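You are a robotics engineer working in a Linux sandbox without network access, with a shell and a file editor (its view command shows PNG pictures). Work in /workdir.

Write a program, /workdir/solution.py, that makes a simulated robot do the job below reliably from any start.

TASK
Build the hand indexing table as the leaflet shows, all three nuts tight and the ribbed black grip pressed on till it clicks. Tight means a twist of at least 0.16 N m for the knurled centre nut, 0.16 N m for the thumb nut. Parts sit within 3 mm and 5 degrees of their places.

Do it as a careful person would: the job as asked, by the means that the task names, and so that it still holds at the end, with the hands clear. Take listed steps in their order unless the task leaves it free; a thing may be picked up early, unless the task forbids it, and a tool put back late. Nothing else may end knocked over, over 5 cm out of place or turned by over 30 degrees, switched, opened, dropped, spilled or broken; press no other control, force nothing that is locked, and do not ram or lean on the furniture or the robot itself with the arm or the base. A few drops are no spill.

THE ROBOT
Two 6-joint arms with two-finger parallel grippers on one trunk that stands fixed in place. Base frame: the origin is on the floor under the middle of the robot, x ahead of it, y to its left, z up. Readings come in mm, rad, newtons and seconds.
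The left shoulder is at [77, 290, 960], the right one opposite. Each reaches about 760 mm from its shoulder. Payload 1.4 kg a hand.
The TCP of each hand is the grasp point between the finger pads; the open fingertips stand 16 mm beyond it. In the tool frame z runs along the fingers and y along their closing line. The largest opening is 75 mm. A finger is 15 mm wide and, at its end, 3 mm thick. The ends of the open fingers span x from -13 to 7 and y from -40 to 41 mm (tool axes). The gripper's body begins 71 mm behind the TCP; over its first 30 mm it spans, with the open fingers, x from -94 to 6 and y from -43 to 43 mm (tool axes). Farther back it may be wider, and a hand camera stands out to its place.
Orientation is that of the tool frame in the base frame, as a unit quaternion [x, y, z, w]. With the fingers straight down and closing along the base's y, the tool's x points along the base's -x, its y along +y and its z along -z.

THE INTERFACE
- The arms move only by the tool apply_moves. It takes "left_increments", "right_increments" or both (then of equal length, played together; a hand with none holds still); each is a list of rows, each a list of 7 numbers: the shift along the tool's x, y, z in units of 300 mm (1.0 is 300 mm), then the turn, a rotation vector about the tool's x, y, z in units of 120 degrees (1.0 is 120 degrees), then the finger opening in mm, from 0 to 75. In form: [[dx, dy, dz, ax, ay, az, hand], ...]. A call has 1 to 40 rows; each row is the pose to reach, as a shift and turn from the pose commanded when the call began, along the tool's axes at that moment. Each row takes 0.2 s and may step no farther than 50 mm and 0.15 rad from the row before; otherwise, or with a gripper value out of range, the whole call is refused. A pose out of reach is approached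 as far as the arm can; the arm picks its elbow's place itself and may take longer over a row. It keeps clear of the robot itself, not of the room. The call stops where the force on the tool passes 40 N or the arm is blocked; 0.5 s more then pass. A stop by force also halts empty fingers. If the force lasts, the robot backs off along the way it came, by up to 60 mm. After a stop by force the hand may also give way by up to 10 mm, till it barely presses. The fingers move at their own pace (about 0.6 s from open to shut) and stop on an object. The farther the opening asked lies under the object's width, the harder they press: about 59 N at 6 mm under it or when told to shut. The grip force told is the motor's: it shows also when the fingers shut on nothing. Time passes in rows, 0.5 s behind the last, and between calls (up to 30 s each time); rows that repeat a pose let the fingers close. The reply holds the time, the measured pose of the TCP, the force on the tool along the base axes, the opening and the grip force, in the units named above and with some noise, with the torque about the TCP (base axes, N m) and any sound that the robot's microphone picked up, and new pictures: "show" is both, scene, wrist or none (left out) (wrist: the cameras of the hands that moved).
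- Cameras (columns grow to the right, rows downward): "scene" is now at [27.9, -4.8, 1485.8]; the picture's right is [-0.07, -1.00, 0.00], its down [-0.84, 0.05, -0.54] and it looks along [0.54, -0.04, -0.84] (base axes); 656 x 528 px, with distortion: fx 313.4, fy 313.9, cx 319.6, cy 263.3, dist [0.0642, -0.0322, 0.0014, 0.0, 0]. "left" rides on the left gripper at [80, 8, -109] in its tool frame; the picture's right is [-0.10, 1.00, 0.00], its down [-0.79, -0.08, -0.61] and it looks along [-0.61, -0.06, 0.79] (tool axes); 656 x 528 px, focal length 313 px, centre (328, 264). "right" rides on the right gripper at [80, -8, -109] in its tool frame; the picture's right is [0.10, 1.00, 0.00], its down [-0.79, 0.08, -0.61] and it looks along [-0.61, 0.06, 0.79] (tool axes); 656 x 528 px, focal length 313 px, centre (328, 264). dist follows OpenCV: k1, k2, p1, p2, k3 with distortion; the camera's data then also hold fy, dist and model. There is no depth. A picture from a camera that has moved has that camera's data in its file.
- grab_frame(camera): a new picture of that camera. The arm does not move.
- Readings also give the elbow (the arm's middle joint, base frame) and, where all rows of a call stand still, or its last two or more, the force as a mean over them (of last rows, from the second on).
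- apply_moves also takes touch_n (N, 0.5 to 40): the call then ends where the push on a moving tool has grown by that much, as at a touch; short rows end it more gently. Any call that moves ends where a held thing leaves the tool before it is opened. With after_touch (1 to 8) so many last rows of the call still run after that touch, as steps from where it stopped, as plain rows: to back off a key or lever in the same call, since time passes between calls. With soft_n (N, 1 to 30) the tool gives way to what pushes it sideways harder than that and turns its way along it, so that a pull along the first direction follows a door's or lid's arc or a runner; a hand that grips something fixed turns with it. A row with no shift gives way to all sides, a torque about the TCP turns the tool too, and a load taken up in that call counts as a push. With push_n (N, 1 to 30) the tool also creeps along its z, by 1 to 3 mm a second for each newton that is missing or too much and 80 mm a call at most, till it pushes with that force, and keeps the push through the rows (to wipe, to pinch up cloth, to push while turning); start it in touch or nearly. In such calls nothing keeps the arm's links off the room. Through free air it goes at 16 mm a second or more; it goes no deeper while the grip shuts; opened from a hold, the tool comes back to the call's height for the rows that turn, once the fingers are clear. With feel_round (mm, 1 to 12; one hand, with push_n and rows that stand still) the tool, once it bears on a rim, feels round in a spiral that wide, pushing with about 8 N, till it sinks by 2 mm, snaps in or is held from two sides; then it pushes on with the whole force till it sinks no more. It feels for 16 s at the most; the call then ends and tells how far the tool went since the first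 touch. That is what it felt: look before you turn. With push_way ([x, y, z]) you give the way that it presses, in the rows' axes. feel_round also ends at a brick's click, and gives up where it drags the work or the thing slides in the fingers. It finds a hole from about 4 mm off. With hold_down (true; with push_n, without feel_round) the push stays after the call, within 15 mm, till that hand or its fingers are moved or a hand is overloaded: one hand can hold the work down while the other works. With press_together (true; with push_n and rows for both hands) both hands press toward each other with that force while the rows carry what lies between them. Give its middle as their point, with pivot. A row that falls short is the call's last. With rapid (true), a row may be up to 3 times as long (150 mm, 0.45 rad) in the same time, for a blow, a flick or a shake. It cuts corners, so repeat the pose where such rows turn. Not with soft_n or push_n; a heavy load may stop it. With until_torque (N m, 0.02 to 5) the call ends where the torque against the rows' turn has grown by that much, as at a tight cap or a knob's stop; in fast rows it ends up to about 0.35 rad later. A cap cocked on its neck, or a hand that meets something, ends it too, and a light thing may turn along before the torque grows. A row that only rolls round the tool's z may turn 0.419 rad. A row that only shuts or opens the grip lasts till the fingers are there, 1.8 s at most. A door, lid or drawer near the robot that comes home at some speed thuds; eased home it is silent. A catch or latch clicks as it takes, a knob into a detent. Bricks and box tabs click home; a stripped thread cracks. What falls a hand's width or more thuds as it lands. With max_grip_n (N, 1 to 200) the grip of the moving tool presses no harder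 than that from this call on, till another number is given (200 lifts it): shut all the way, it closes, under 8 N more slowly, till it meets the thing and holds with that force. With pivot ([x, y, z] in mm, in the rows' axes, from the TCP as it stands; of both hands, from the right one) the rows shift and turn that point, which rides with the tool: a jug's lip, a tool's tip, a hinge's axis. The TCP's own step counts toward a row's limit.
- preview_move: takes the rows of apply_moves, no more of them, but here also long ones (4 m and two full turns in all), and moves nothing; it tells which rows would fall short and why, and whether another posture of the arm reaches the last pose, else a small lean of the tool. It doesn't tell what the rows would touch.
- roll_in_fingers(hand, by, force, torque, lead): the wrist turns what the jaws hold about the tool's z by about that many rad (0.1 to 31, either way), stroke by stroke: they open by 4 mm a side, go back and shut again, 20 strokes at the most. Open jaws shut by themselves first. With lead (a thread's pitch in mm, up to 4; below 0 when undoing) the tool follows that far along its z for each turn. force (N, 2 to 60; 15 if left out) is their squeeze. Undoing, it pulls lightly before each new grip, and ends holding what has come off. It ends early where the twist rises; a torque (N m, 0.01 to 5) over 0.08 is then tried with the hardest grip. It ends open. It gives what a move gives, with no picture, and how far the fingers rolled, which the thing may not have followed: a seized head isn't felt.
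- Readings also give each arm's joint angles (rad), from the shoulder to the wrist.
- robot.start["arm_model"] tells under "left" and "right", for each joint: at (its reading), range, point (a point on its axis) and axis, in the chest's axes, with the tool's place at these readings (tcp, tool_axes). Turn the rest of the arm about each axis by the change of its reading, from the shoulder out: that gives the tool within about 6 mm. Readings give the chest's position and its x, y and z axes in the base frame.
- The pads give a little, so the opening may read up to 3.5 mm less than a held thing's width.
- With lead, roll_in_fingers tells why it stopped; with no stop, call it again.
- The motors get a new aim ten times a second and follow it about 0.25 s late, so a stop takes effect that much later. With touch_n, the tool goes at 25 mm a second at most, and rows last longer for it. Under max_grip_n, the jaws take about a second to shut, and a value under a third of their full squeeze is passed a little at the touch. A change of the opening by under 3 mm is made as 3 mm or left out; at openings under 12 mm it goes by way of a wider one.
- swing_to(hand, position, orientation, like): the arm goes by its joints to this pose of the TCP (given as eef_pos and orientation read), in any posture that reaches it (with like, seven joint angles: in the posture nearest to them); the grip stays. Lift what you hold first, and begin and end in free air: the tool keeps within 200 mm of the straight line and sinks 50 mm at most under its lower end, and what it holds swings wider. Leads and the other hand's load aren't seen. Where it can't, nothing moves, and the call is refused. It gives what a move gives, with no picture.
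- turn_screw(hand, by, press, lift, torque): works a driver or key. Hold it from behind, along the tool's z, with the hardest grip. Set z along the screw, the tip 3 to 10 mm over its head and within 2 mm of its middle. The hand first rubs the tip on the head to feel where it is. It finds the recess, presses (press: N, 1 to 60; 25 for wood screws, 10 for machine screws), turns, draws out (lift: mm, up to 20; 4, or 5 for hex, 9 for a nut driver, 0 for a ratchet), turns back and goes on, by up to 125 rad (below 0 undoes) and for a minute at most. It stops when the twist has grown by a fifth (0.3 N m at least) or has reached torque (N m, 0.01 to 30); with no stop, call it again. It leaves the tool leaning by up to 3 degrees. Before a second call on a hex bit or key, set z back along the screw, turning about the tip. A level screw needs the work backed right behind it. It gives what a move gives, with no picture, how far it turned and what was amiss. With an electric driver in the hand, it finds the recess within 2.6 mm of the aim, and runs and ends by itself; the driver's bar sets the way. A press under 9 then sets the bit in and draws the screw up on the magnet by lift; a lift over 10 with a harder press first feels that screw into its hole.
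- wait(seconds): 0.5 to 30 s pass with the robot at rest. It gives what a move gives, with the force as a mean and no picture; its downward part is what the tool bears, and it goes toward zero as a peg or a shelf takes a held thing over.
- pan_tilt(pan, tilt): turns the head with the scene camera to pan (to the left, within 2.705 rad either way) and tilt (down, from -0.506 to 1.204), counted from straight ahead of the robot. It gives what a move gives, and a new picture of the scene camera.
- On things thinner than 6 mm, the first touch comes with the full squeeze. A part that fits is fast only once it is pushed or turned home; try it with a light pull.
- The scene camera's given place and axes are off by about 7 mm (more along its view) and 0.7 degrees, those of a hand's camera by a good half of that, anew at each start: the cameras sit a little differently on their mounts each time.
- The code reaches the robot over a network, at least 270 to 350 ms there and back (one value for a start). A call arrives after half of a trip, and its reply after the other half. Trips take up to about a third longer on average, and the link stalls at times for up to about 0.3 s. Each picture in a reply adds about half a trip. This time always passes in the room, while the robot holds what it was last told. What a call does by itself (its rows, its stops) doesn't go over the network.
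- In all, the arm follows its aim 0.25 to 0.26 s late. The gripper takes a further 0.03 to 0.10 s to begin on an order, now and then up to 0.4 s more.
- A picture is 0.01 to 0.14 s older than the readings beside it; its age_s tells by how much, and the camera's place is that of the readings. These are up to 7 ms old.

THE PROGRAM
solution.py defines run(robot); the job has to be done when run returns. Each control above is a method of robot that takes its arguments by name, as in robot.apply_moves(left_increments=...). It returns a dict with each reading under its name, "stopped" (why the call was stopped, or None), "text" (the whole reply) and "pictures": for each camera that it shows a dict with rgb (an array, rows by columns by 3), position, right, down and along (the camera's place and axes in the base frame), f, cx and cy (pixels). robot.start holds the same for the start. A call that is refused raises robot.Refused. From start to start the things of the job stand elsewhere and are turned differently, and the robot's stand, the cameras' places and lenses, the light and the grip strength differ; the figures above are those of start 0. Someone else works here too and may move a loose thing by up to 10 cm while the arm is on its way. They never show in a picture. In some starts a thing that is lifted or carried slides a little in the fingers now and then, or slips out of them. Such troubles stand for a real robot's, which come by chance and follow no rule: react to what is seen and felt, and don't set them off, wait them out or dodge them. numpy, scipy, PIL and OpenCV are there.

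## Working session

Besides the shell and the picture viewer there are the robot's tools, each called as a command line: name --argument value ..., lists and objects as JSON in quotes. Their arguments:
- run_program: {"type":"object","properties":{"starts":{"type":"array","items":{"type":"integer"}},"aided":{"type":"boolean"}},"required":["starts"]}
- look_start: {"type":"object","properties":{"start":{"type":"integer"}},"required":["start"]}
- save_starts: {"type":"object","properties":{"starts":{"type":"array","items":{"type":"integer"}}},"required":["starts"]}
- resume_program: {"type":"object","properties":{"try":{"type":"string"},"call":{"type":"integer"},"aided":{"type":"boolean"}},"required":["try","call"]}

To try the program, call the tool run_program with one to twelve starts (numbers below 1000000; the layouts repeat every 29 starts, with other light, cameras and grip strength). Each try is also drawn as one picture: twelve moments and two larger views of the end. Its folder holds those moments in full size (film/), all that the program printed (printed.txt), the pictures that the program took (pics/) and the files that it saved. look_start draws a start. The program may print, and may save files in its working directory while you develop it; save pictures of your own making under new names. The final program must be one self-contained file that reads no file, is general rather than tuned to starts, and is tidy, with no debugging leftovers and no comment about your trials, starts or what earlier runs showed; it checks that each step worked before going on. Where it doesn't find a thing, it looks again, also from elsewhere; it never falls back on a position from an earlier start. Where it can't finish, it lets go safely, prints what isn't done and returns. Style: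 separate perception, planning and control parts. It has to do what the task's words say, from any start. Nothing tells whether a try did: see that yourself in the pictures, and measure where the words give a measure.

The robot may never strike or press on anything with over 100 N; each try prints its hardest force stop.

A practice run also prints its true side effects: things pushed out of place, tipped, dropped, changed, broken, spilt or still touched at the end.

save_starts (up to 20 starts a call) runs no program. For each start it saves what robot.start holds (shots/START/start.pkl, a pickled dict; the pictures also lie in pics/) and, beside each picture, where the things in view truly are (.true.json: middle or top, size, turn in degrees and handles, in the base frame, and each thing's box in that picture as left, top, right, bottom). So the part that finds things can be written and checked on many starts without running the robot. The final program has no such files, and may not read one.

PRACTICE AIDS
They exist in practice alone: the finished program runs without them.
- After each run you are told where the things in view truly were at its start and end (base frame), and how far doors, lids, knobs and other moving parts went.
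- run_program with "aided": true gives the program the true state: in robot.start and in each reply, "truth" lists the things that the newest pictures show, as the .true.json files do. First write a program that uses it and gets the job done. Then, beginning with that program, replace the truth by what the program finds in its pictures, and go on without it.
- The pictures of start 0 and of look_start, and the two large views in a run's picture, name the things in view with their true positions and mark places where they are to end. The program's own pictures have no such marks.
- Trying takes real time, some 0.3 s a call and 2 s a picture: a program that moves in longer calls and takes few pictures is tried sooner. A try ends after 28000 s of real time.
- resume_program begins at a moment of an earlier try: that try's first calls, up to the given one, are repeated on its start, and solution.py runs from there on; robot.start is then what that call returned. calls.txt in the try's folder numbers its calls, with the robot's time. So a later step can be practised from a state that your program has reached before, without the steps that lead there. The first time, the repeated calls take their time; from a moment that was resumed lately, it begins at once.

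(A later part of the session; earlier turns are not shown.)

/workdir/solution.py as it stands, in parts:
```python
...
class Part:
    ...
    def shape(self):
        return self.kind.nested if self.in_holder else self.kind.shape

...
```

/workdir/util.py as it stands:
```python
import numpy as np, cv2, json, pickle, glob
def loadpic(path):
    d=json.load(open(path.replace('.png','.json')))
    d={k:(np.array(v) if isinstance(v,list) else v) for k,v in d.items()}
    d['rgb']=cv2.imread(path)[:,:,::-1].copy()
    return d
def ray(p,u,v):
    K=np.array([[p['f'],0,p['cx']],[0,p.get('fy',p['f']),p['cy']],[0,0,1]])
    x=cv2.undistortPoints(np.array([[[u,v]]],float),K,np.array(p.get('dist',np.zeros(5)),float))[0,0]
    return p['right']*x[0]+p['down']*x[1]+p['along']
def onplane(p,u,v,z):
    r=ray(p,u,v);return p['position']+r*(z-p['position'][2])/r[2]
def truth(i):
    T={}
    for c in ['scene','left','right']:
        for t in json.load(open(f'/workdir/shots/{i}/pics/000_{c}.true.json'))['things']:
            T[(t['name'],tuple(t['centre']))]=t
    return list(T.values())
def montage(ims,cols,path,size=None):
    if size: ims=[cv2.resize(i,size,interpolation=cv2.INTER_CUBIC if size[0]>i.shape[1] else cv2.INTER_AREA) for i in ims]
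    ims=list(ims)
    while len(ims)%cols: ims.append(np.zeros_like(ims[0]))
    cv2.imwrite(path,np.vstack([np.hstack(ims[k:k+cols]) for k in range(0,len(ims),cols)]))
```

run_program --starts '[170,171,172,173,174,175,176,177,178,179]'

```text
start 170: the program ran to its end; ended at 1360 s after 506 calls; force stops 0; side effects: none; picture: runs/049_start170/film.png
truly, at the start (base frame, mm): thrust bearing middle [600.0, 248.0, 748.0], turned 142.0 degrees; worm wheel middle [477.0, 260.0, 755.0], turned -122.0 degrees; slotted face plate middle [605.0, 375.0, 753.0], turned 180.0 degrees; worm shaft middle [650.0, 10.0, 760.0], turned -12.0 degrees; half shell middle [380.0, 261.0, 748.0], turned 90.0 degrees; saddle clamp middle [490.0, -35.0, 748.0], turned -75.0 degrees; half shell middle [399.0, 109.0, 748.0], turned -77.0 degrees; saddle clamp middle [344.0, 78.0, 748.0], turned 8.0 degrees; thumb nut middle [463.0, -142.0, 747.0], turned 134.0 degrees; thumb nut middle [348.0, 173.0, 747.0], turned -77.0 degrees; knurled centre nut middle [456.0, 132.0, 747.0], turned -16.0 degrees; ribbed hand grip middle [558.0, -151.0, 764.0], turned -97.0 degrees; brown sample mailer left front ear middle [364.0, -513.0, 741.0], turned to -0.0 degrees (shut 90.0, open 0.0); brown sample mailer left inner wall middle [450.0, -437.0, 741.0], turned to 0.0 degrees (shut 90.0, open 0.0); sample gear middle [455.0, -338.0, 749.0], turned -90.0 degrees; brown sample mailer left wall top middle [450.0, -470.0, 741.0], turned to 0.0 degrees (shut 90.0, open 0.0)
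truly, at the end (base frame, mm): worm wheel middle [555.0, 123.0, 786.0], turned -119.0 degrees; slotted face plate middle [555.0, 123.0, 814.0], turned -180.0 degrees; worm shaft middle [511.0, 114.0, 777.0], turned 180.0 degrees; half shell middle [511.0, 167.0, 769.0], turned 90.0 degrees; saddle clamp middle [511.0, 79.0, 785.0], turned -90.0 degrees; half shell middle [511.0, 79.0, 769.0], turned -90.0 degrees; saddle clamp middle [511.0, 167.0, 785.0], turned 91.0 degrees; thumb nut middle [494.0, 79.0, 800.0], turned -65.0 degrees; thumb nut middle [494.0, 167.0, 800.0], turned 48.0 degrees; knurled centre nut middle [555.0, 123.0, 834.0], turned -129.0 degrees; ribbed hand grip middle [511.0, 51.0, 777.0], turned 0.0 degrees; brown sample mailer left front ear middle [364.0, -513.0, 741.0], turned to -0.0 degrees (shut 90.0, open 0.0); brown sample mailer left inner wall middle [450.0, -437.0, 741.0], turned to 0.0 degrees (shut 90.0, open 0.0); brown sample mailer left wall top middle [450.0, -470.0, 741.0], turned to 0.0 degrees (shut 90.0, open 0.0); brown sample mailer left outer wall middle [450.0, -504.0, 741.0], turned to -0.0 degrees (shut 90.0, open 0.0); sample gear middle [455.0, -338.0, 749.0], turned -90.0 degrees
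truly, parts that move: brown sample mailer left front ear turns from 90 (shut) to 0 (open) degrees: -0 at the start, -0 to -0 on the way, -0 at the end; brown sample mailer left inner wall turns from 90 (shut) to 0 (open) degrees: 0 at the start, 0 to 0 on the way, 0 at the end; brown sample mailer left wall top turns from 90 (shut) to 0 (open) degrees: 0 at the start, 0 to 0 on the way, 0 at the end; brown sample mailer left outer wall turns from 90 (shut) to 0 (open) degrees: -0 at the start, -0 to -0 on the way, -0 at the end
worm wheel: it doesn't lie as it did a moment ago
thumb nut: tight, it withstands 0.31 N m
thumb nut: tight, it withstands 0.32 N m
hand grip: it has clicked on
centre nut: tight, it withstands 0.29 N m
The table is built.

start 171: the program ran to its end; ended at 1624 s after 592 calls; force stops 0; side effects: none; picture: runs/049_start171/film.png
truly, at the start (base frame, mm): thrust bearing middle [292.0, 191.0, 748.0], turned 147.0 degrees; worm wheel middle [267.0, 297.0, 755.0], turned 156.0 degrees; slotted face plate middle [449.0, 282.0, 753.0], turned 156.0 degrees; worm shaft middle [524.0, 10.0, 760.0], turned -14.0 degrees; half shell middle [304.0, -1.0, 748.0], turned -158.0 degrees; saddle clamp middle [233.0, -172.0, 748.0], turned 43.0 degrees; half shell middle [568.0, -233.0, 748.0], turned -100.0 degrees; saddle clamp middle [535.0, 178.0, 748.0], turned -13.0 degrees; thumb nut middle [419.0, 100.0, 747.0], turned -157.0 degrees; thumb nut middle [314.0, -115.0, 747.0], turned -32.0 degrees; knurled centre nut middle [236.0, 86.0, 747.0], turned 142.0 degrees; ribbed hand grip middle [382.0, -32.0, 764.0], turned -125.0 degrees; sample gear middle [355.0, -288.0, 749.0], turned -90.0 degrees; knob holder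 middle [382.0, -33.0, 744.0], turned -125.0 degrees; brown sample mailer left inner wall middle [350.0, -387.0, 741.0], turned to 0.0 degrees (shut 90.0, open 0.0); worm holder middle [527.0, 20.0, 751.0], turned -107.0 degrees
truly, at the end (base frame, mm): slotted face plate middle [455.0, 173.0, 814.0], turned -180.0 degrees; worm shaft middle [411.0, 164.0, 777.0], turned 180.0 degrees; half shell middle [412.0, 217.0, 769.0], turned -90.0 degrees; saddle clamp middle [412.0, 217.0, 785.0], turned 90.0 degrees; half shell middle [411.0, 129.0, 769.0], turned -90.0 degrees; saddle clamp middle [411.0, 129.0, 785.0], turned -89.0 degrees; thumb nut middle [394.0, 129.0, 800.0], turned 54.0 degrees; thumb nut middle [394.0, 217.0, 800.0], turned 37.0 degrees; knurled centre nut middle [455.0, 173.0, 834.0], turned 113.0 degrees; ribbed hand grip middle [411.0, 101.0, 777.0], turned 0.0 degrees; brown sample mailer left front ear middle [264.0, -463.0, 741.0], turned to -0.0 degrees (shut 90.0, open 0.0); brown sample mailer left wall top middle [350.0, -420.0, 741.0], turned to 0.0 degrees (shut 90.0, open 0.0); brown sample mailer left outer wall middle [350.0, -454.0, 741.0], turned to -0.0 degrees (shut 90.0, open 0.0); brown sample mailer left inner wall middle [350.0, -387.0, 741.0], turned to 0.0 degrees (shut 90.0, open 0.0); sample gear middle [355.0, -288.0, 749.0], turned -90.0 degrees; brown sample mailer front wall middle [263.0, -583.0, 741.0], turned to 0.0 degrees (shut 90.0, open 0.0)
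truly, parts that move: brown sample mailer left inner wall turns from 90 (shut) to 0 (open) degrees: 0 at the start, 0 to 0 on the way, 0 at the end; brown sample mailer left wall top turns from 90 (shut) to 0 (open) degrees: 0 at the start, 0 to 0 on the way, 0 at the end; brown sample mailer left front ear turns from 90 (shut) to 0 (open) degrees: -0 at the start, -0 to -0 on the way, -0 at the end; brown sample mailer left outer wall turns from 90 (shut) to 0 (open) degrees: -0 at the start, -0 to -0 on the way, -0 at the end; brown sample mailer left lid wing turns from 90 (shut) to 0 (open) degrees: 0 at the start, 0 to 0 on the way, 0 at the end; brown sample mailer front wall turns from 90 (shut) to 0 (open) degrees: 0 at the start, 0 to 0 on the way, 0 at the end
making ready: the right arm stopped: stopped in row 13 (right hand): the held thing left the tool; the commanded pose is now the measured one
thumb nut: tight, it withstands 0.35 N m
thumb nut: tight, it withstands 0.33 N m
hand grip: it has clicked on
centre nut: tight, it withstands 0.33 N m
The table is built.

start 172: the program ran to its end; ended at 1578 s after 623 calls; force stops 0; side effects: none; picture: runs/049_start172/film.png
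truly, at the start (base frame, mm): thrust bearing middle [573.0, 116.0, 748.0], turned 101.0 degrees; worm wheel middle [389.0, 263.0, 755.0], turned -143.0 degrees; slotted face plate middle [569.0, 210.0, 753.0], turned 178.0 degrees; worm shaft middle [555.0, -179.0, 760.0], turned -6.0 degrees; half shell middle [406.0, 34.0, 748.0], turned -49.0 degrees; saddle clamp middle [442.0, -127.0, 748.0], turned -72.0 degrees; half shell middle [312.0, -306.0, 748.0], turned 115.0 degrees; saddle clamp middle [359.0, 103.0, 748.0], turned -32.0 degrees; thumb nut middle [400.0, -31.0, 747.0], turned -60.0 degrees; thumb nut middle [600.0, -311.0, 747.0], turned 15.0 degrees; knurled centre nut middle [350.0, -76.0, 747.0], turned -100.0 degrees; ribbed hand grip middle [424.0, -312.0, 764.0], turned -71.0 degrees; knob holder middle [425.0, -313.0, 744.0], turned -71.0 degrees; sample gear middle [405.0, -438.0, 749.0], turned -90.0 degrees; worm holder middle [556.0, -169.0, 751.0], turned -99.0 degrees; brown sample mailer left inner wall middle [400.0, -537.0, 741.0], turned to 0.0 degrees (shut 90.0, open 0.0)
truly, at the end (base frame, mm): worm wheel middle [505.0, 23.0, 786.0], turned 78.0 degrees; slotted face plate middle [505.0, 23.0, 814.0], turned -178.0 degrees; worm shaft middle [461.0, 14.0, 777.0], turned 0.0 degrees; half shell middle [462.0, 67.0, 769.0], turned -90.0 degrees; saddle clamp middle [461.0, -21.0, 785.0], turned -89.0 degrees; half shell middle [461.0, -21.0, 769.0], turned 90.0 degrees; saddle clamp middle [462.0, 67.0, 785.0], turned -90.0 degrees; thumb nut middle [444.0, 67.0, 800.0], turned 34.0 degrees; thumb nut middle [444.0, -21.0, 800.0], turned 176.0 degrees; knurled centre nut middle [505.0, 23.0, 834.0], turned -164.0 degrees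; ribbed hand grip middle [461.0, -49.0, 777.0], turned 0.0 degrees; sample gear middle [405.0, -438.0, 749.0], turned -90.0 degrees; brown sample mailer left inner wall middle [400.0, -537.0, 741.0], turned to 0.0 degrees (shut 90.0, open 0.0); knob holder middle [425.0, -313.0, 744.0], turned -71.0 degrees; brown sample mailer left front ear middle [314.0, -613.0, 741.0], turned to -0.0 degrees (shut 90.0, open 0.0); brown sample mailer left wall top middle [400.0, -570.0, 741.0], turned to 0.0 degrees (shut 90.0, open 0.0)
truly, parts that move: brown sample mailer left inner wall turns from 90 (shut) to 0 (open) degrees: 0 at the start, 0 to 0 on the way, 0 at the end; brown sample mailer left front ear turns from 90 (shut) to 0 (open) degrees: -0 at the start, -0 to -0 on the way, -0 at the end; brown sample mailer left wall top turns from 90 (shut) to 0 (open) degrees: 0 at the start, 0 to 0 on the way, 0 at the end
thumb nut: tight, it withstands 0.28 N m
thumb nut: tight, it withstands 0.27 N m
hand grip: it has clicked on
centre nut: tight, it withstands 0.27 N m
The table is built.

start 173: the program ran to its end; ended at 1553 s after 607 calls; force stops 0; side effects: none; picture: runs/049_start173/film.png
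truly, at the start (base frame, mm): thrust bearing middle [280.0, 88.0, 748.0], turned 145.0 degrees; worm wheel middle [313.0, 218.0, 755.0], turned -147.0 degrees; slotted face plate middle [487.0, 221.0, 753.0], turned -76.0 degrees; worm shaft middle [594.0, -226.0, 760.0], turned -32.0 degrees; half shell middle [372.0, 81.0, 748.0], turned 26.0 degrees; saddle clamp middle [336.0, -350.0, 748.0], turned -11.0 degrees; half shell middle [246.0, -177.0, 748.0], turned -25.0 degrees; saddle clamp middle [385.0, -130.0, 748.0], turned -178.0 degrees; thumb nut middle [454.0, -209.0, 747.0], turned -68.0 degrees; thumb nut middle [371.0, -217.0, 747.0], turned 66.0 degrees; knurled centre nut middle [244.0, -42.0, 747.0], turned -175.0 degrees; ribbed hand grip middle [562.0, -349.0, 764.0], turned -123.0 degrees; sample gear middle [355.0, -488.0, 749.0], turned -90.0 degrees; knob holder middle [562.0, -350.0, 744.0], turned -123.0 degrees; worm holder middle [600.0, -218.0, 751.0], turned -125.0 degrees; brown sample mailer left inner wall middle [350.0, -587.0, 741.0], turned to 0.0 degrees (shut 90.0, open 0.0)
truly, at the end (base frame, mm): thrust bearing middle [455.0, -27.0, 762.0], turned 101.0 degrees; worm wheel middle [455.0, -27.0, 786.0], turned -60.0 degrees; slotted face plate middle [455.0, -27.0, 814.0], turned 1.0 degrees; worm shaft middle [411.0, -36.0, 777.0], turned 180.0 degrees; half shell middle [411.0, 17.0, 769.0], turned 90.0 degrees; saddle clamp middle [411.0, 17.0, 785.0], turned 90.0 degrees; half shell middle [411.0, -71.0, 769.0], turned -90.0 degrees; saddle clamp middle [411.0, -71.0, 785.0], turned 90.0 degrees; thumb nut middle [394.0, 17.0, 800.0], turned 80.0 degrees; thumb nut middle [394.0, -71.0, 800.0], turned -147.0 degrees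; knurled centre nut middle [455.0, -27.0, 834.0], turned 45.0 degrees; ribbed hand grip middle [411.0, -99.0, 777.0], turned 0.0 degrees; sample gear middle [355.0, -488.0, 749.0], turned -90.0 degrees; brown sample mailer left inner wall middle [350.0, -587.0, 741.0], turned to 0.0 degrees (shut 90.0, open 0.0); brown sample mailer left wall top middle [350.0, -620.0, 741.0], turned to 0.0 degrees (shut 90.0, open 0.0); brown sample mailer left front ear middle [265.0, -663.0, 741.0], turned to -0.0 degrees (shut 90.0, open 0.0)
truly, parts that move: brown sample mailer left inner wall turns from 90 (shut) to 0 (open) degrees: 0 at the start, 0 to 0 on the way, 0 at the end; brown sample mailer left wall top turns from 90 (shut) to 0 (open) degrees: 0 at the start, 0 to 0 on the way, 0 at the end; brown sample mailer left outer wall turns from 90 (shut) to 0 (open) degrees: -0 at the start, -0 to -0 on the way, -0 at the end; brown sample mailer left front ear turns from 90 (shut) to 0 (open) degrees: -0 at the start, -0 to -0 on the way, -0 at the end
thumb nut: tight, it withstands 0.34 N m
thumb nut: tight, it withstands 0.30 N m
hand grip: it has clicked on
centre nut: tight, it withstands 0.28 N m
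The table is built.

start 174: the program ran to its end; ended at 1573 s after 623 calls; force stops 0; side effects: none; picture: runs/049_start174/film.png
truly, at the start (base frame, mm): thrust bearing middle [450.0, 317.0, 748.0], turned -53.0 degrees; worm wheel middle [450.0, -99.0, 755.0], turned -153.0 degrees; slotted face plate middle [532.0, 152.0, 753.0], turned -3.0 degrees; worm shaft middle [628.0, -135.0, 760.0], turned 20.0 degrees; half shell middle [614.0, 158.0, 748.0], turned -32.0 degrees; saddle clamp middle [526.0, -263.0, 748.0], turned 113.0 degrees; half shell middle [420.0, -339.0, 748.0], turned -113.0 degrees; saddle clamp middle [645.0, -9.0, 748.0], turned 142.0 degrees; thumb nut middle [375.0, -47.0, 747.0], turned 79.0 degrees; thumb nut middle [426.0, 51.0, 747.0], turned -36.0 degrees; knurled centre nut middle [333.0, 77.0, 747.0], turned -59.0 degrees; ribbed hand grip middle [404.0, -246.0, 764.0], turned -108.0 degrees; knob holder middle [404.0, -246.0, 744.0], turned -108.0 degrees; worm holder middle [625.0, -126.0, 751.0], turned -72.0 degrees; sample gear middle [455.0, -438.0, 749.0], turned -90.0 degrees
truly, at the end (base frame, mm): thrust bearing middle [555.0, 23.0, 762.0], turned -80.0 degrees; worm wheel middle [555.0, 23.0, 786.0], turned -132.0 degrees; slotted face plate middle [555.0, 23.0, 814.0], turned 0.0 degrees; worm shaft middle [511.0, 14.0, 777.0], turned 0.0 degrees; half shell middle [511.0, 67.0, 769.0], turned -90.0 degrees; saddle clamp middle [511.0, -21.0, 785.0], turned -90.0 degrees; half shell middle [511.0, -21.0, 769.0], turned -90.0 degrees; saddle clamp middle [511.0, 67.0, 785.0], turned 90.0 degrees; thumb nut middle [494.0, -21.0, 800.0], turned -179.0 degrees; thumb nut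 middle [494.0, 67.0, 800.0], turned 106.0 degrees; knurled centre nut middle [555.0, 23.0, 834.0], turned -140.0 degrees; ribbed hand grip middle [511.0, -49.0, 777.0], turned 0.0 degrees; sample gear middle [455.0, -438.0, 749.0], turned -90.0 degrees; brown sample mailer left front ear middle [365.0, -613.0, 741.0], turned to -0.0 degrees (shut 90.0, open 0.0); brown sample mailer left inner wall middle [450.0, -537.0, 741.0], turned to 0.0 degrees (shut 90.0, open 0.0); knob holder middle [404.0, -246.0, 744.0], turned -108.0 degrees
truly, parts that move: brown sample mailer left front ear turns from 90 (shut) to 0 (open) degrees: -0 at the start, -0 to -0 on the way, -0 at the end; brown sample mailer left inner wall turns from 90 (shut) to 0 (open) degrees: 0 at the start, 0 to 0 on the way, 0 at the end; brown sample mailer left wall top turns from 90 (shut) to 0 (open) degrees: 0 at the start, 0 to 0 on the way, 0 at the end; brown sample mailer left outer wall turns from 90 (shut) to 0 (open) degrees: -0 at the start, -0 to -0 on the way, -0 at the end
thumb nut: tight, it withstands 0.29 N m
thumb nut: tight, it withstands 0.42 N m
hand grip: it has clicked on
centre nut: tight, it withstands 0.27 N m
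The table is built.

start 175: the program ran to its end; ended at 1485 s after 556 calls; force stops 0; side effects: none; picture: runs/049_start175/film.png
truly, at the start (base frame, mm): thrust bearing middle [374.0, 125.0, 748.0], turned -33.0 degrees; worm wheel middle [278.0, -12.0, 755.0], turned -58.0 degrees; slotted face plate middle [362.0, 237.0, 753.0], turned -163.0 degrees; worm shaft middle [428.0, -205.0, 760.0], turned -2.0 degrees; half shell middle [348.0, -231.0, 748.0], turned 173.0 degrees; saddle clamp middle [536.0, 77.0, 748.0], turned 54.0 degrees; half shell middle [532.0, 135.0, 748.0], turned 7.0 degrees; saddle clamp middle [631.0, -267.0, 748.0], turned -96.0 degrees; thumb nut middle [312.0, -367.0, 747.0], turned 25.0 degrees; thumb nut middle [525.0, -50.0, 747.0], turned 118.0 degrees; knurled centre nut middle [296.0, -191.0, 747.0], turned 86.0 degrees; ribbed hand grip middle [416.0, -331.0, 764.0], turned -110.0 degrees; sample gear middle [355.0, -488.0, 749.0], turned -90.0 degrees; brown sample mailer left inner wall middle [350.0, -587.0, 741.0], turned to 0.0 degrees (shut 90.0, open 0.0); brown sample mailer left wall top middle [350.0, -620.0, 741.0], turned to 0.0 degrees (shut 90.0, open 0.0); knob holder middle [415.0, -332.0, 744.0], turned -110.0 degrees
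truly, at the end (base frame, mm): worm wheel middle [455.0, -27.0, 786.0], turned 6.0 degrees; slotted face plate middle [455.0, -27.0, 814.0], turned -90.0 degrees; worm shaft middle [411.0, -36.0, 777.0], turned 180.0 degrees; half shell middle [411.0, -71.0, 769.0], turned 90.0 degrees; saddle clamp middle [412.0, 17.0, 785.0], turned 90.0 degrees; half shell middle [411.0, 17.0, 769.0], turned 90.0 degrees; saddle clamp middle [411.0, -71.0, 785.0], turned -89.0 degrees; thumb nut middle [394.0, -71.0, 800.0], turned -179.0 degrees; thumb nut middle [394.0, 17.0, 800.0], turned -19.0 degrees; knurled centre nut middle [455.0, -27.0, 834.0], turned -7.0 degrees; ribbed hand grip middle [411.0, -99.0, 777.0], turned 0.0 degrees; sample gear middle [355.0, -488.0, 749.0], turned -90.0 degrees; knob holder middle [415.0, -332.0, 744.0], turned -110.0 degrees; brown sample mailer left inner wall middle [350.0, -587.0, 741.0], turned to 0.0 degrees (shut 90.0, open 0.0); brown sample mailer left wall top middle [350.0, -620.0, 741.0], turned to 0.0 degrees (shut 90.0, open 0.0); brown sample mailer left front ear middle [264.0, -663.0, 741.0], turned to -0.0 degrees (shut 90.0, open 0.0)
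truly, parts that move: brown sample mailer left inner wall turns from 90 (shut) to 0 (open) degrees: 0 at the start, 0 to 0 on the way, 0 at the end; brown sample mailer left wall top turns from 90 (shut) to 0 (open) degrees: 0 at the start, 0 to 0 on the way, 0 at the end; brown sample mailer left front ear turns from 90 (shut) to 0 (open) degrees: -0 at the start, -0 to -0 on the way, -0 at the end
thumb nut: tight, it withstands 0.26 N m
thumb nut: tight, it withstands 0.27 N m
hand grip: it has clicked on
centre nut: tight, it withstands 0.28 N m
The table is built.

start 176: the program ran to its end; ended at 1444 s after 521 calls; force stops 0; side effects: none; picture: runs/049_start176/film.png
truly, at the start (base frame, mm): thrust bearing middle [322.0, 98.0, 748.0], turned 166.0 degrees; worm wheel middle [466.0, 272.0, 755.0], turned -34.0 degrees; slotted face plate middle [531.0, 394.0, 753.0], turned -162.0 degrees; worm shaft middle [449.0, -6.0, 760.0], turned 4.0 degrees; half shell middle [593.0, 33.0, 748.0], turned -178.0 degrees; saddle clamp middle [558.0, -90.0, 748.0], turned 172.0 degrees; half shell middle [332.0, -183.0, 748.0], turned 87.0 degrees; saddle clamp middle [340.0, 237.0, 748.0], turned -140.0 degrees; thumb nut middle [323.0, -110.0, 747.0], turned -38.0 degrees; thumb nut middle [538.0, 173.0, 747.0], turned -80.0 degrees; knurled centre nut middle [365.0, 387.0, 747.0], turned 20.0 degrees; ribbed hand grip middle [502.0, -192.0, 764.0], turned -78.0 degrees; worm holder middle [449.0, 4.0, 751.0], turned -89.0 degrees; knob holder middle [503.0, -193.0, 744.0], turned -78.0 degrees; sample gear middle [355.0, -338.0, 749.0], turned -90.0 degrees; brown sample mailer left inner wall middle [350.0, -437.0, 741.0],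 turned to 0.0 degrees (shut 90.0, open 0.0)
truly, at the end (base frame, mm): thrust bearing middle [455.0, 123.0, 762.0], turned -54.0 degrees; worm wheel middle [455.0, 123.0, 786.0], turned -56.0 degrees; slotted face plate middle [455.0, 123.0, 814.0], turned -179.0 degrees; worm shaft middle [411.0, 114.0, 777.0], turned 180.0 degrees; half shell middle [412.0, 167.0, 769.0], turned 90.0 degrees; saddle clamp middle [411.0, 167.0, 785.0], turned 91.0 degrees; half shell middle [411.0, 79.0, 769.0], turned 90.0 degrees; saddle clamp middle [411.0, 79.0, 785.0], turned 90.0 degrees; thumb nut middle [394.0, 167.0, 800.0], turned 28.0 degrees; thumb nut middle [394.0, 79.0, 800.0], turned 33.0 degrees; knurled centre nut middle [455.0, 123.0, 834.0], turned -98.0 degrees; ribbed hand grip middle [411.0, 51.0, 777.0], turned 0.0 degrees; brown sample mailer left front ear middle [264.0, -513.0, 741.0], turned to -0.0 degrees (shut 90.0, open 0.0); brown sample mailer left inner wall middle [350.0, -437.0, 741.0], turned to 0.0 degrees (shut 90.0, open 0.0); brown sample mailer left wall top middle [350.0, -470.0, 741.0], turned to 0.0 degrees (shut 90.0, open 0.0); sample gear middle [355.0, -338.0, 749.0], turned -90.0 degrees
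truly, parts that move: brown sample mailer left inner wall turns from 90 (shut) to 0 (open) degrees: 0 at the start, 0 to 0 on the way, 0 at the end; brown sample mailer left front ear turns from 90 (shut) to 0 (open) degrees: -0 at the start, -0 to -0 on the way, -0 at the end; brown sample mailer left wall top turns from 90 (shut) to 0 (open) degrees: 0 at the start, 0 to 0 on the way, 0 at the end; brown sample mailer left outer wall turns from 90 (shut) to 0 (open) degrees: -0 at the start, -0 to -0 on the way, -0 at the end
thumb nut: tight, it withstands 0.37 N m
thumb nut: tight, it withstands 0.37 N m
hand grip: it has clicked on
centre nut: tight, it withstands 0.31 N m
The table is built.

start 177: the program ran to its end; ended at 1524 s after 566 calls; force stops 0; side effects: none; picture: runs/049_start177/film.png
truly, at the start (base frame, mm): thrust bearing middle [381.0, 408.0, 748.0], turned 166.0 degrees; worm wheel middle [290.0, 348.0, 755.0], turned 17.0 degrees; slotted face plate middle [515.0, 369.0, 753.0], turned -77.0 degrees; worm shaft middle [577.0, 8.0, 760.0], turned 0.0 degrees; half shell middle [251.0, -103.0, 748.0], turned 118.0 degrees; saddle clamp middle [351.0, 245.0, 748.0], turned 74.0 degrees; half shell middle [378.0, -204.0, 748.0], turned 101.0 degrees; saddle clamp middle [285.0, 135.0, 748.0], turned -34.0 degrees; thumb nut middle [546.0, -95.0, 747.0], turned 89.0 degrees; thumb nut middle [256.0, 56.0, 747.0], turned 81.0 degrees; knurled centre nut middle [439.0, 40.0, 747.0], turned 153.0 degrees; ribbed hand grip middle [469.0, -88.0, 764.0], turned -53.0 degrees; knob holder middle [470.0, -88.0, 744.0], turned -53.0 degrees; sample gear middle [355.0, -338.0, 749.0], turned -90.0 degrees; worm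 holder middle [577.0, 18.0, 751.0], turned -93.0 degrees; brown sample mailer left inner wall middle [350.0, -437.0, 741.0], turned to 0.0 degrees (shut 90.0, open 0.0)
truly, at the end (base frame, mm): slotted face plate middle [455.0, 123.0, 814.0], turned -90.0 degrees; worm shaft middle [411.0, 114.0, 777.0], turned 180.0 degrees; half shell middle [412.0, 167.0, 769.0], turned -90.0 degrees; saddle clamp middle [411.0, 167.0, 785.0], turned 90.0 degrees; half shell middle [411.0, 79.0, 769.0], turned 90.0 degrees; saddle clamp middle [411.0, 79.0, 785.0], turned -90.0 degrees; thumb nut middle [394.0, 79.0, 800.0], turned -125.0 degrees; thumb nut middle [394.0, 167.0, 800.0], turned -113.0 degrees; knurled centre nut middle [455.0, 123.0, 834.0], turned 117.0 degrees; ribbed hand grip middle [411.0, 51.0, 777.0], turned 0.0 degrees; brown sample mailer left front ear middle [264.0, -513.0, 741.0], turned to -0.0 degrees (shut 90.0, open 0.0); brown sample mailer left inner wall middle [350.0, -437.0, 741.0], turned to 0.0 degrees (shut 90.0, open 0.0); brown sample mailer left wall top middle [350.0, -470.0, 741.0], turned to 0.0 degrees (shut 90.0, open 0.0); brown sample mailer left outer wall middle [350.0, -504.0, 741.0], turned to -0.0 degrees (shut 90.0, open 0.0); sample gear middle [355.0, -338.0, 749.0], turned -90.0 degrees; brown sample mailer front wall middle [263.0, -633.0, 741.0], turned to 0.0 degrees (shut 90.0, open 0.0)
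truly, parts that move: brown sample mailer left inner wall turns from 90 (shut) to 0 (open) degrees: 0 at the start, 0 to 0 on the way, 0 at the end; brown sample mailer left front ear turns from 90 (shut) to 0 (open) degrees: -0 at the start, -0 to -0 on the way, -0 at the end; brown sample mailer left wall top turns from 90 (shut) to 0 (open) degrees: 0 at the start, 0 to 0 on the way, 0 at the end; brown sample mailer left outer wall turns from 90 (shut) to 0 (open) degrees: -0 at the start, -0 to -0 on the way, -0 at the end; brown sample mailer front wall turns from 90 (shut) to 0 (open) degrees: 0 at the start, 0 to 0 on the way, 0 at the end
thumb nut: tight, it withstands 0.34 N m
thumb nut: tight, it withstands 0.32 N m
hand grip: it has clicked on
centre nut: tight, it withstands 0.29 N m
The table is built.

start 178: the program ran to its end; ended at 1654 s after 632 calls; force stops 0; side effects: none; picture: runs/049_start178/film.png
truly, at the start (base frame, mm): thrust bearing middle [640.0, 121.0, 748.0], turned 72.0 degrees; worm wheel middle [331.0, 130.0, 755.0], turned 137.0 degrees; slotted face plate middle [478.0, 300.0, 753.0], turned -57.0 degrees; worm shaft middle [634.0, -93.0, 760.0], turned 27.0 degrees; half shell middle [657.0, -269.0, 748.0], turned 8.0 degrees; saddle clamp middle [455.0, 15.0, 748.0], turned 71.0 degrees; half shell middle [472.0, -59.0, 748.0], turned -17.0 degrees; saddle clamp middle [587.0, 223.0, 748.0], turned 77.0 degrees; thumb nut middle [546.0, -144.0, 747.0], turned 108.0 degrees; thumb nut middle [545.0, -231.0, 747.0], turned -158.0 degrees; knurled centre nut middle [346.0, 286.0, 747.0], turned -35.0 degrees; ribbed hand grip middle [442.0, -193.0, 764.0], turned -73.0 degrees; brown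 sample mailer left front ear middle [365.0, -513.0, 741.0], turned to -0.0 degrees (shut 90.0, open 0.0); brown sample mailer front wall middle [364.0, -633.0, 741.0], turned to 0.0 degrees (shut 90.0, open 0.0); brown sample mailer left outer wall middle [450.0, -504.0, 741.0], turned to -0.0 degrees (shut 90.0, open 0.0); brown sample mailer left wall top middle [450.0, -470.0, 741.0], turned to 0.0 degrees (shut 90.0, open 0.0)
truly, at the end (base frame, mm): worm wheel middle [555.0, 123.0, 786.0], turned -111.0 degrees; slotted face plate middle [555.0, 123.0, 814.0], turned 0.0 degrees; worm shaft middle [512.0, 114.0, 777.0], turned 0.0 degrees; half shell middle [512.0, 79.0, 769.0], turned 90.0 degrees; saddle clamp middle [511.0, 167.0, 785.0], turned 91.0 degrees; half shell middle [512.0, 167.0, 769.0], turned 90.0 degrees; saddle clamp middle [511.0, 79.0, 785.0], turned 90.0 degrees; thumb nut middle [494.0, 167.0, 800.0], turned -89.0 degrees; thumb nut middle [494.0, 79.0, 800.0], turned -1.0 degrees; knurled centre nut middle [555.0, 123.0, 834.0], turned -138.0 degrees; ribbed hand grip middle [512.0, 51.0, 777.0], turned 0.0 degrees; brown sample mailer left front ear middle [365.0, -513.0, 741.0], turned to -0.0 degrees (shut 90.0, open 0.0); brown sample mailer left inner wall middle [450.0, -437.0, 741.0], turned to 0.0 degrees (shut 90.0, open 0.0); brown sample mailer left wall top middle [450.0, -470.0, 741.0], turned to 0.0 degrees (shut 90.0, open 0.0); sample gear middle [455.0, -338.0, 749.0], turned -90.0 degrees; brown sample mailer left outer wall middle [450.0, -504.0, 741.0], turned to -0.0 degrees (shut 90.0, open 0.0)
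truly, parts that move: brown sample mailer left front ear turns from 90 (shut) to 0 (open) degrees: -0 at the start, -0 to -0 on the way, -0 at the end; brown sample mailer front wall turns from 90 (shut) to 0 (open) degrees: 0 at the start, 0 to 0 on the way, 0 at the end; brown sample mailer left outer wall turns from 90 (shut) to 0 (open) degrees: -0 at the start, -0 to -0 on the way, -0 at the end; brown sample mailer left wall top turns from 90 (shut) to 0 (open) degrees: 0 at the start, 0 to 0 on the way, 0 at the end; brown sample mailer left inner wall turns from 90 (shut) to 0 (open) degrees: 0 at the start, 0 to 0 on the way, 0 at the end
half shell: it doesn't lie as it did a moment ago
thumb nut: tight, it withstands 0.28 N m
thumb nut: tight, it withstands 0.26 N m
hand grip: it has clicked on
centre nut: tight, it withstands 0.29 N m
The table is built.

start 179: the program ran to its end; ended at 1616 s after 595 calls; force stops 0; side effects: none; picture: runs/049_start179/film.png
truly, at the start (base frame, mm): thrust bearing middle [329.0, 490.0, 748.0], turned -179.0 degrees; worm wheel middle [430.0, 498.0, 755.0], turned -122.0 degrees; slotted face plate middle [486.0, 348.0, 753.0], turned -84.0 degrees; worm shaft middle [546.0, 13.0, 760.0], turned 13.0 degrees; half shell middle [314.0, 112.0, 748.0], turned 49.0 degrees; saddle clamp middle [286.0, -19.0, 748.0], turned 113.0 degrees; half shell middle [563.0, 151.0, 748.0], turned -93.0 degrees; saddle clamp middle [450.0, 257.0, 748.0], turned 36.0 degrees; thumb nut middle [277.0, -192.0, 747.0], turned -128.0 degrees; thumb nut middle [364.0, 25.0, 747.0], turned 98.0 degrees; knurled centre nut middle [277.0, 273.0, 747.0], turned -169.0 degrees; ribbed hand grip middle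 [426.0, -52.0, 764.0], turned -83.0 degrees; knob holder middle [426.0, -53.0, 744.0], turned -83.0 degrees; worm holder middle [544.0, 22.0, 751.0], turned -79.0 degrees; sample gear middle [355.0, -288.0, 749.0], turned -90.0 degrees
truly, at the end (base frame, mm): slotted face plate middle [455.0, 173.0, 814.0], turned -90.0 degrees; worm shaft middle [411.0, 164.0, 777.0], turned 180.0 degrees; half shell middle [411.0, 217.0, 769.0], turned 90.0 degrees; saddle clamp middle [411.0, 129.0, 785.0], turned 90.0 degrees; half shell middle [411.0, 129.0, 769.0], turned -90.0 degrees; saddle clamp middle [411.0, 217.0, 785.0], turned 89.0 degrees; thumb nut middle [394.0, 129.0, 800.0], turned -72.0 degrees; thumb nut middle [394.0, 217.0, 800.0], turned -92.0 degrees; knurled centre nut middle [455.0, 173.0, 834.0], turned 155.0 degrees; ribbed hand grip middle [411.0, 101.0, 777.0], turned 0.0 degrees; brown sample mailer left front ear middle [265.0, -463.0, 741.0], turned to -0.0 degrees (shut 90.0, open 0.0); brown sample mailer left wall top middle [350.0, -420.0, 741.0], turned to 0.0 degrees (shut 90.0, open 0.0); brown sample mailer left outer wall middle [350.0, -454.0, 741.0], turned to -0.0 degrees (shut 90.0, open 0.0); brown sample mailer left inner wall middle [350.0, -387.0, 741.0], turned to 0.0 degrees (shut 90.0, open 0.0); brown sample mailer front wall middle [263.0, -583.0, 741.0], turned to 0.0 degrees (shut 90.0, open 0.0); sample gear middle [355.0, -288.0, 749.0], turned -90.0 degrees
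truly, parts that move: brown sample mailer left outer wall turns from 90 (shut) to 0 (open) degrees: -0 at the start, -0 to -0 on the way, -0 at the end; brown sample mailer left wall top turns from 90 (shut) to 0 (open) degrees: 0 at the start, 0 to 0 on the way, 0 at the end; brown sample mailer left inner wall turns from 90 (shut) to 0 (open) degrees: 0 at the start, 0 to 0 on the way, 0 at the end; brown sample mailer front wall turns from 90 (shut) to 0 (open) degrees: 0 at the start, 0 to 0 on the way, 0 at the end; brown sample mailer left front ear turns from 90 (shut) to 0 (open) degrees: -0 at the start, -0 to -0 on the way, -0 at the end
thumb nut: tight, it withstands 0.29 N m
thumb nut: tight, it withstands 0.29 N m
hand grip: it has clicked on
centre nut: tight, it withstands 0.29 N m
The table is built.
```

View /workdir/runs/049_start171/film.png

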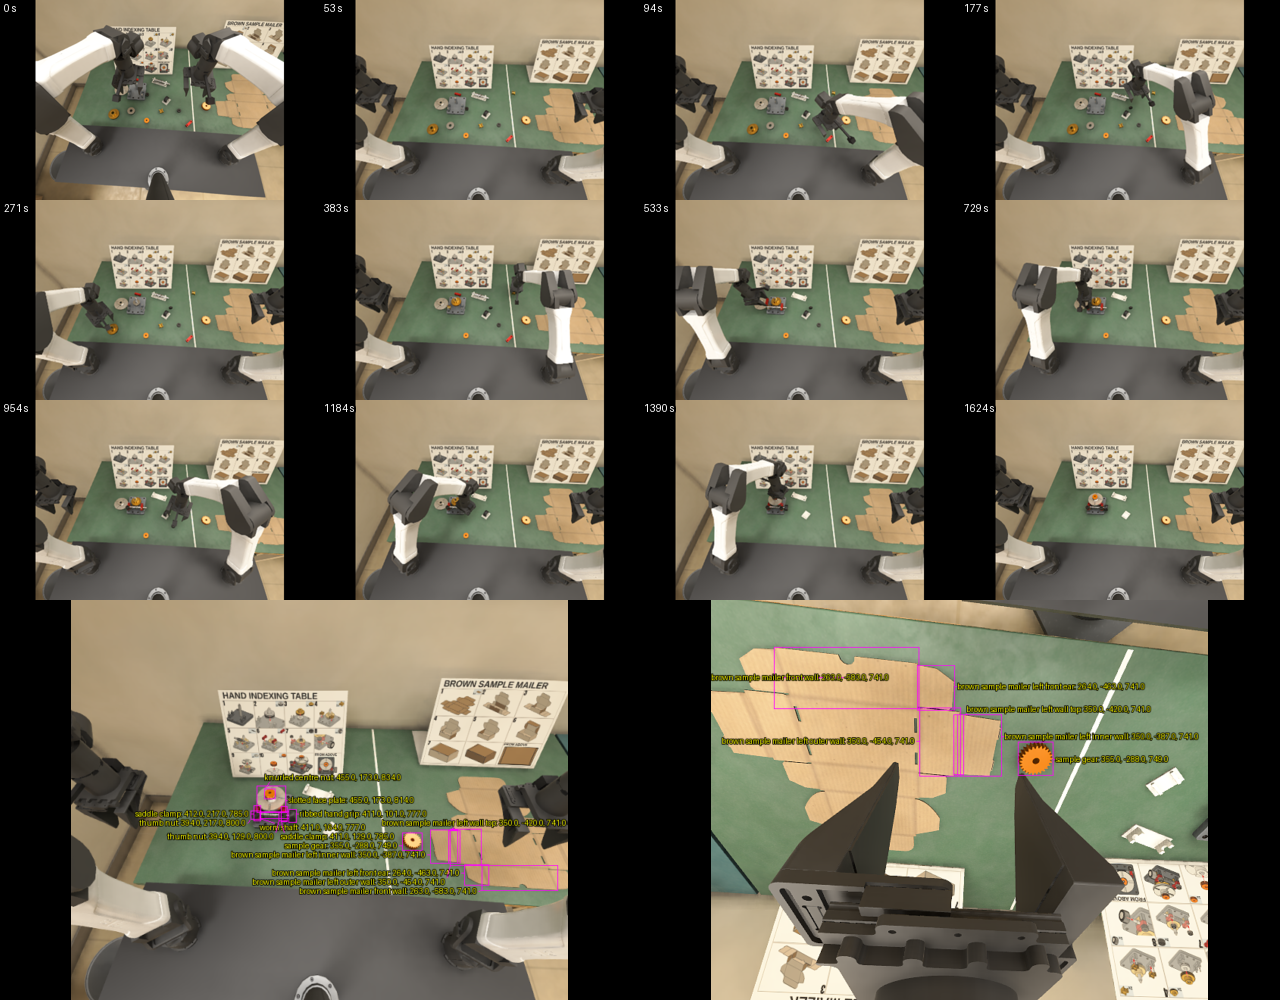

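```bash
cd /workdir && ls runs/049_start171/film; cat pq.py; grep -n "left the tool" runs/049_start171/calls.txt | cut -c1-200; python3 - <<'E'
import cv2,glob,numpy as np,sys
sys.path.insert(0,'.')
from util import montage
ims=[]
for s in range(170,180):
    fs=sorted(glob.glob(f'runs/049_start{s}/pics/*_left.png')+glob.glob(f'runs/049_start{s}/pics/*_right.png'),key=lambda f:int(f.split('/')[-1].split('_')[0]))
    im=cv2.imread(fs[-1])[::-1,::-1].copy();cv2.putText(im,str(s),(5,30),0,1,(0,0,255),2);ims.append(im)
montage(ims,4,'m.png',(400,322))
E
```

```text
00_0s.png
01_53s.png
02_94s.png
03_177s.png
04_271s.png
05_383s.png
06_533s.png
07_729s.png
08_954s.png
09_1184s.png
10_1390s.png
11_1624s.png
# pq.py run n1,n2,... : raw pictures by file number
import sys,glob,cv2,numpy as np
run=sys.argv[1];fs={int(f.split('/')[-1].split('_')[0]):f for f in glob.glob(f'runs/{run}/pics/*.png')}
a=sys.argv[2]
ns=[int(x) for x in a.split(',')] if ',' in a else [n for n in sorted(fs) if int(a)<=n<=int(sys.argv[3])]
ims=[]
for n in ns:
    n=min(fs,key=lambda k:abs(k-n));im=cv2.imread(fs[n]);cv2.putText(im,fs[n].split('/')[-1],(5,25),0,.9,(0,0,255),2);ims.append(im)
k=len(ims);cols=1 if k==1 else 2 if k<=4 else 3 if k<=9 else 4;w=min(656,1400//cols);h=w*528//656
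ims=[cv2.resize(i,(w,h),interpolation=cv2.INTER_AREA) for i in ims]+[np.zeros((h,w,3),np.uint8)]*(-k%cols)
cv2.imwrite('m.png',np.vstack([np.hstack(ims[i:i+cols]) for i in range(0,len(ims),cols)]));print(ns)
```

View /workdir/m.png

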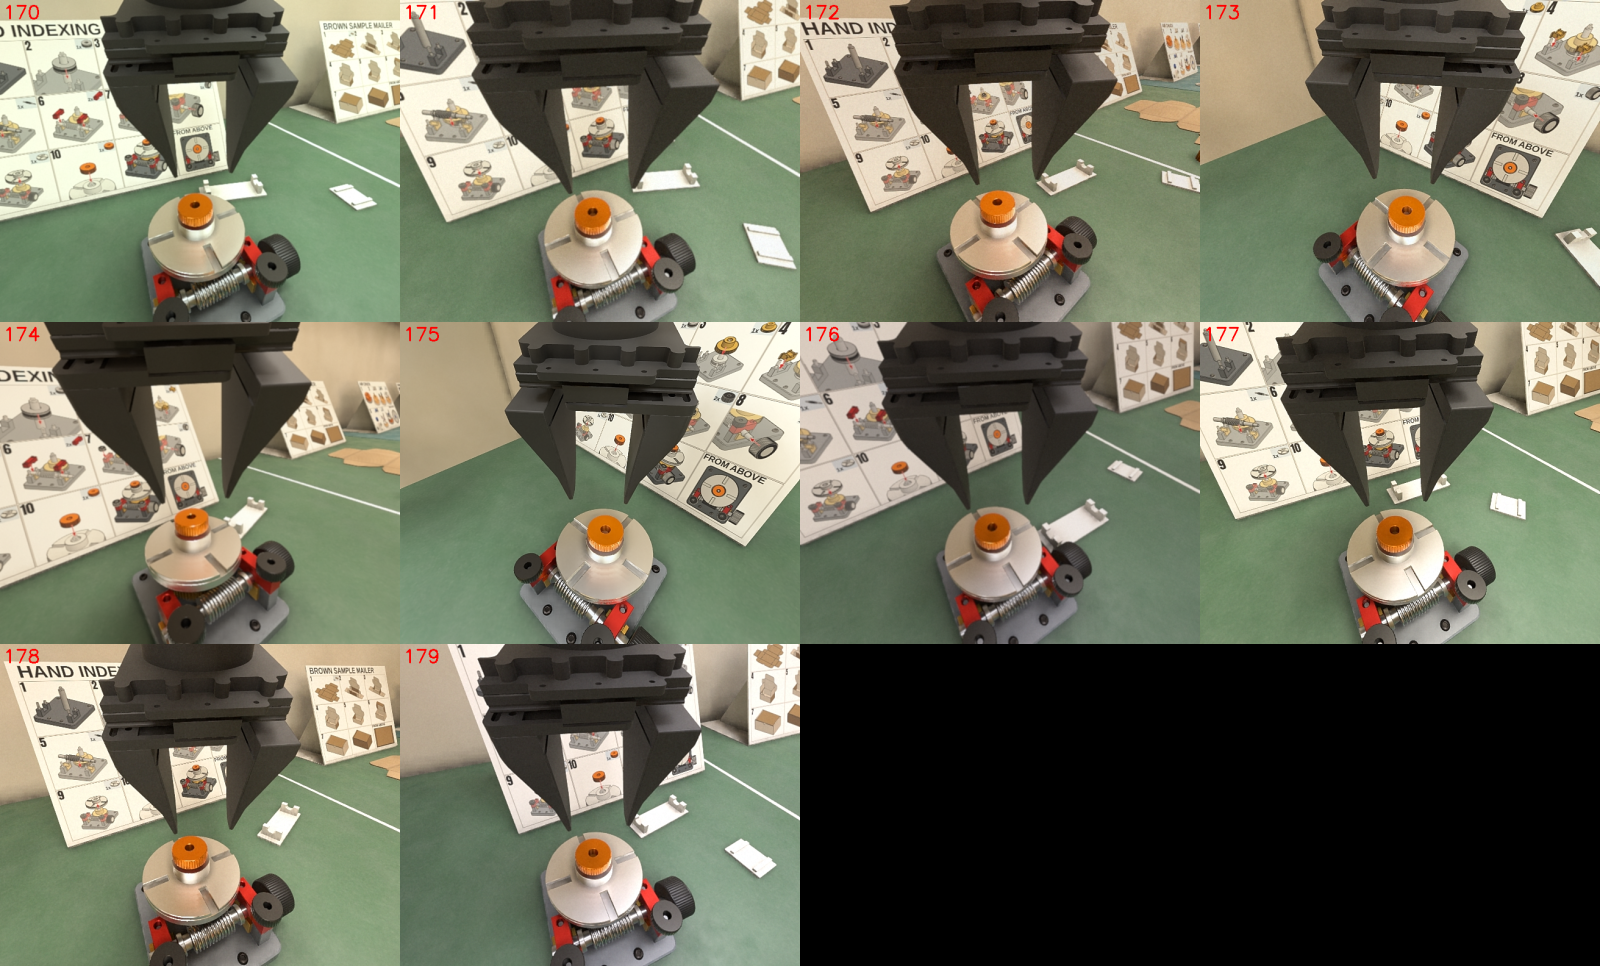

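```bash
cd /workdir && export OMP_NUM_THREADS=1 OPENBLAS_NUM_THREADS=1 && head -c 600 runs/049_start171/calls.txt; echo; sed -n 44,75p runs/049_start171/calls.txt | cut -c1-150; ls runs/049_start171/pics/*.png | sed -n 24,60p | xargs -n1 basename | tr '\n' ' '; cmp solution.py runs/049_start171/solution.py && echo same; python3 - <<'E'
import cv2,glob,sys
sys.path.insert(0,'.')
from util import montage
ims=[]
for s in (170,171,172,175,177,178,179):
    for k in (4,5):
        f=sorted(glob.glob(f'runs/049_start{s}/film/*.png'))[k];im=cv2.imread(f);h,w=im.shape[:2]
        im=cv2.resize(im[int(.36*h):int(.72*h),int(.22*w):int(.62*w)],(400,290),interpolation=cv2.INTER_CUBIC);cv2.putText(im,f'{s} '+f.split('_')[-1][:-4],(5,22),0,.7,(0,0,255),2);ims.append(im)
montage(ims,4,'m2.png',(400,290))
E
```

```text
1 3.3 s apply_moves
2 6.7 s apply_moves
3 8.0 s pan_tilt
4 29.9 s apply_moves
5 30.2 s grab_frame
6 33.9 s apply_moves
7 34.2 s grab_frame
8 39.0 s apply_moves
9 39.3 s grab_frame
10 42.6 s apply_moves
11 42.9 s grab_frame
12 48.1 s apply_moves
13 48.3 s grab_frame
14 53.1 s apply_moves
15 58.9 s apply_moves
16 59.2 s grab_frame
17 62.7 s apply_moves
18 63.0 s grab_frame
19 67.0 s apply_moves
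20 67.3 s grab_frame
21 70.6 s apply_moves
22 70.9 s grab_frame
23 75.7 s apply_moves
24 76.0 s grab_frame
25 82.4 s apply_moves
26 85.4 s apply_moves
27 85.7 s grab_frame
28 88.8 s apply_moves
29 89.2 s 
44 128.4 s grab_frame
45 142.2 s apply_moves
46 147.4 s apply_moves
47 147.7 s grab_frame
48 156.4 s apply_moves
49 156.7 s grab_frame
50 159.1 s apply_moves
51 160.1 s apply_moves
52 161.7 s apply_moves
53 163.8 s apply_moves
54 164.1 s grab_frame
55 168.0 s apply_moves
56 169.6 s apply_moves
57 171.2 s apply_moves
58 173.6 s apply_moves
59 175.8 s apply_moves
60 177.4 s apply_moves
61 177.7 s grab_frame
62 182.8 s apply_moves
63 183.2 s grab_frame
64 189.9 s apply_moves
65 190.2 s grab_frame
66 209.3 s apply_moves
67 213.2 s apply_moves
68 213.5 s grab_frame
69 219.8 s apply_moves
70 220.1 s grab_frame
71 222.5 s apply_moves
72 223.5 s apply_moves
73 225.1 s apply_moves
74 226.9 s apply_moves
75 227.2 s grab_frame
063_right.png 066_right.png 071_right.png 080_right.png 082_right.png 085_right.png 089_left.png 091_left.png 097_left.png 099_left.png 102_left.png 104_left.png 113_left.png 117_left.png 120_left.png 122_left.png 127_left.png 130_left.png 132_left.png 139_left.png 143_left.png 146_left.png 148_left.png 154_left.png 157_left.png 159_left.png 161_left.png 164_left.png 169_left.png 172_right.png 174_right.png 180_right.png 182_right.png 184_right.png 186_right.png 188_right.png 192_right.png same
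```

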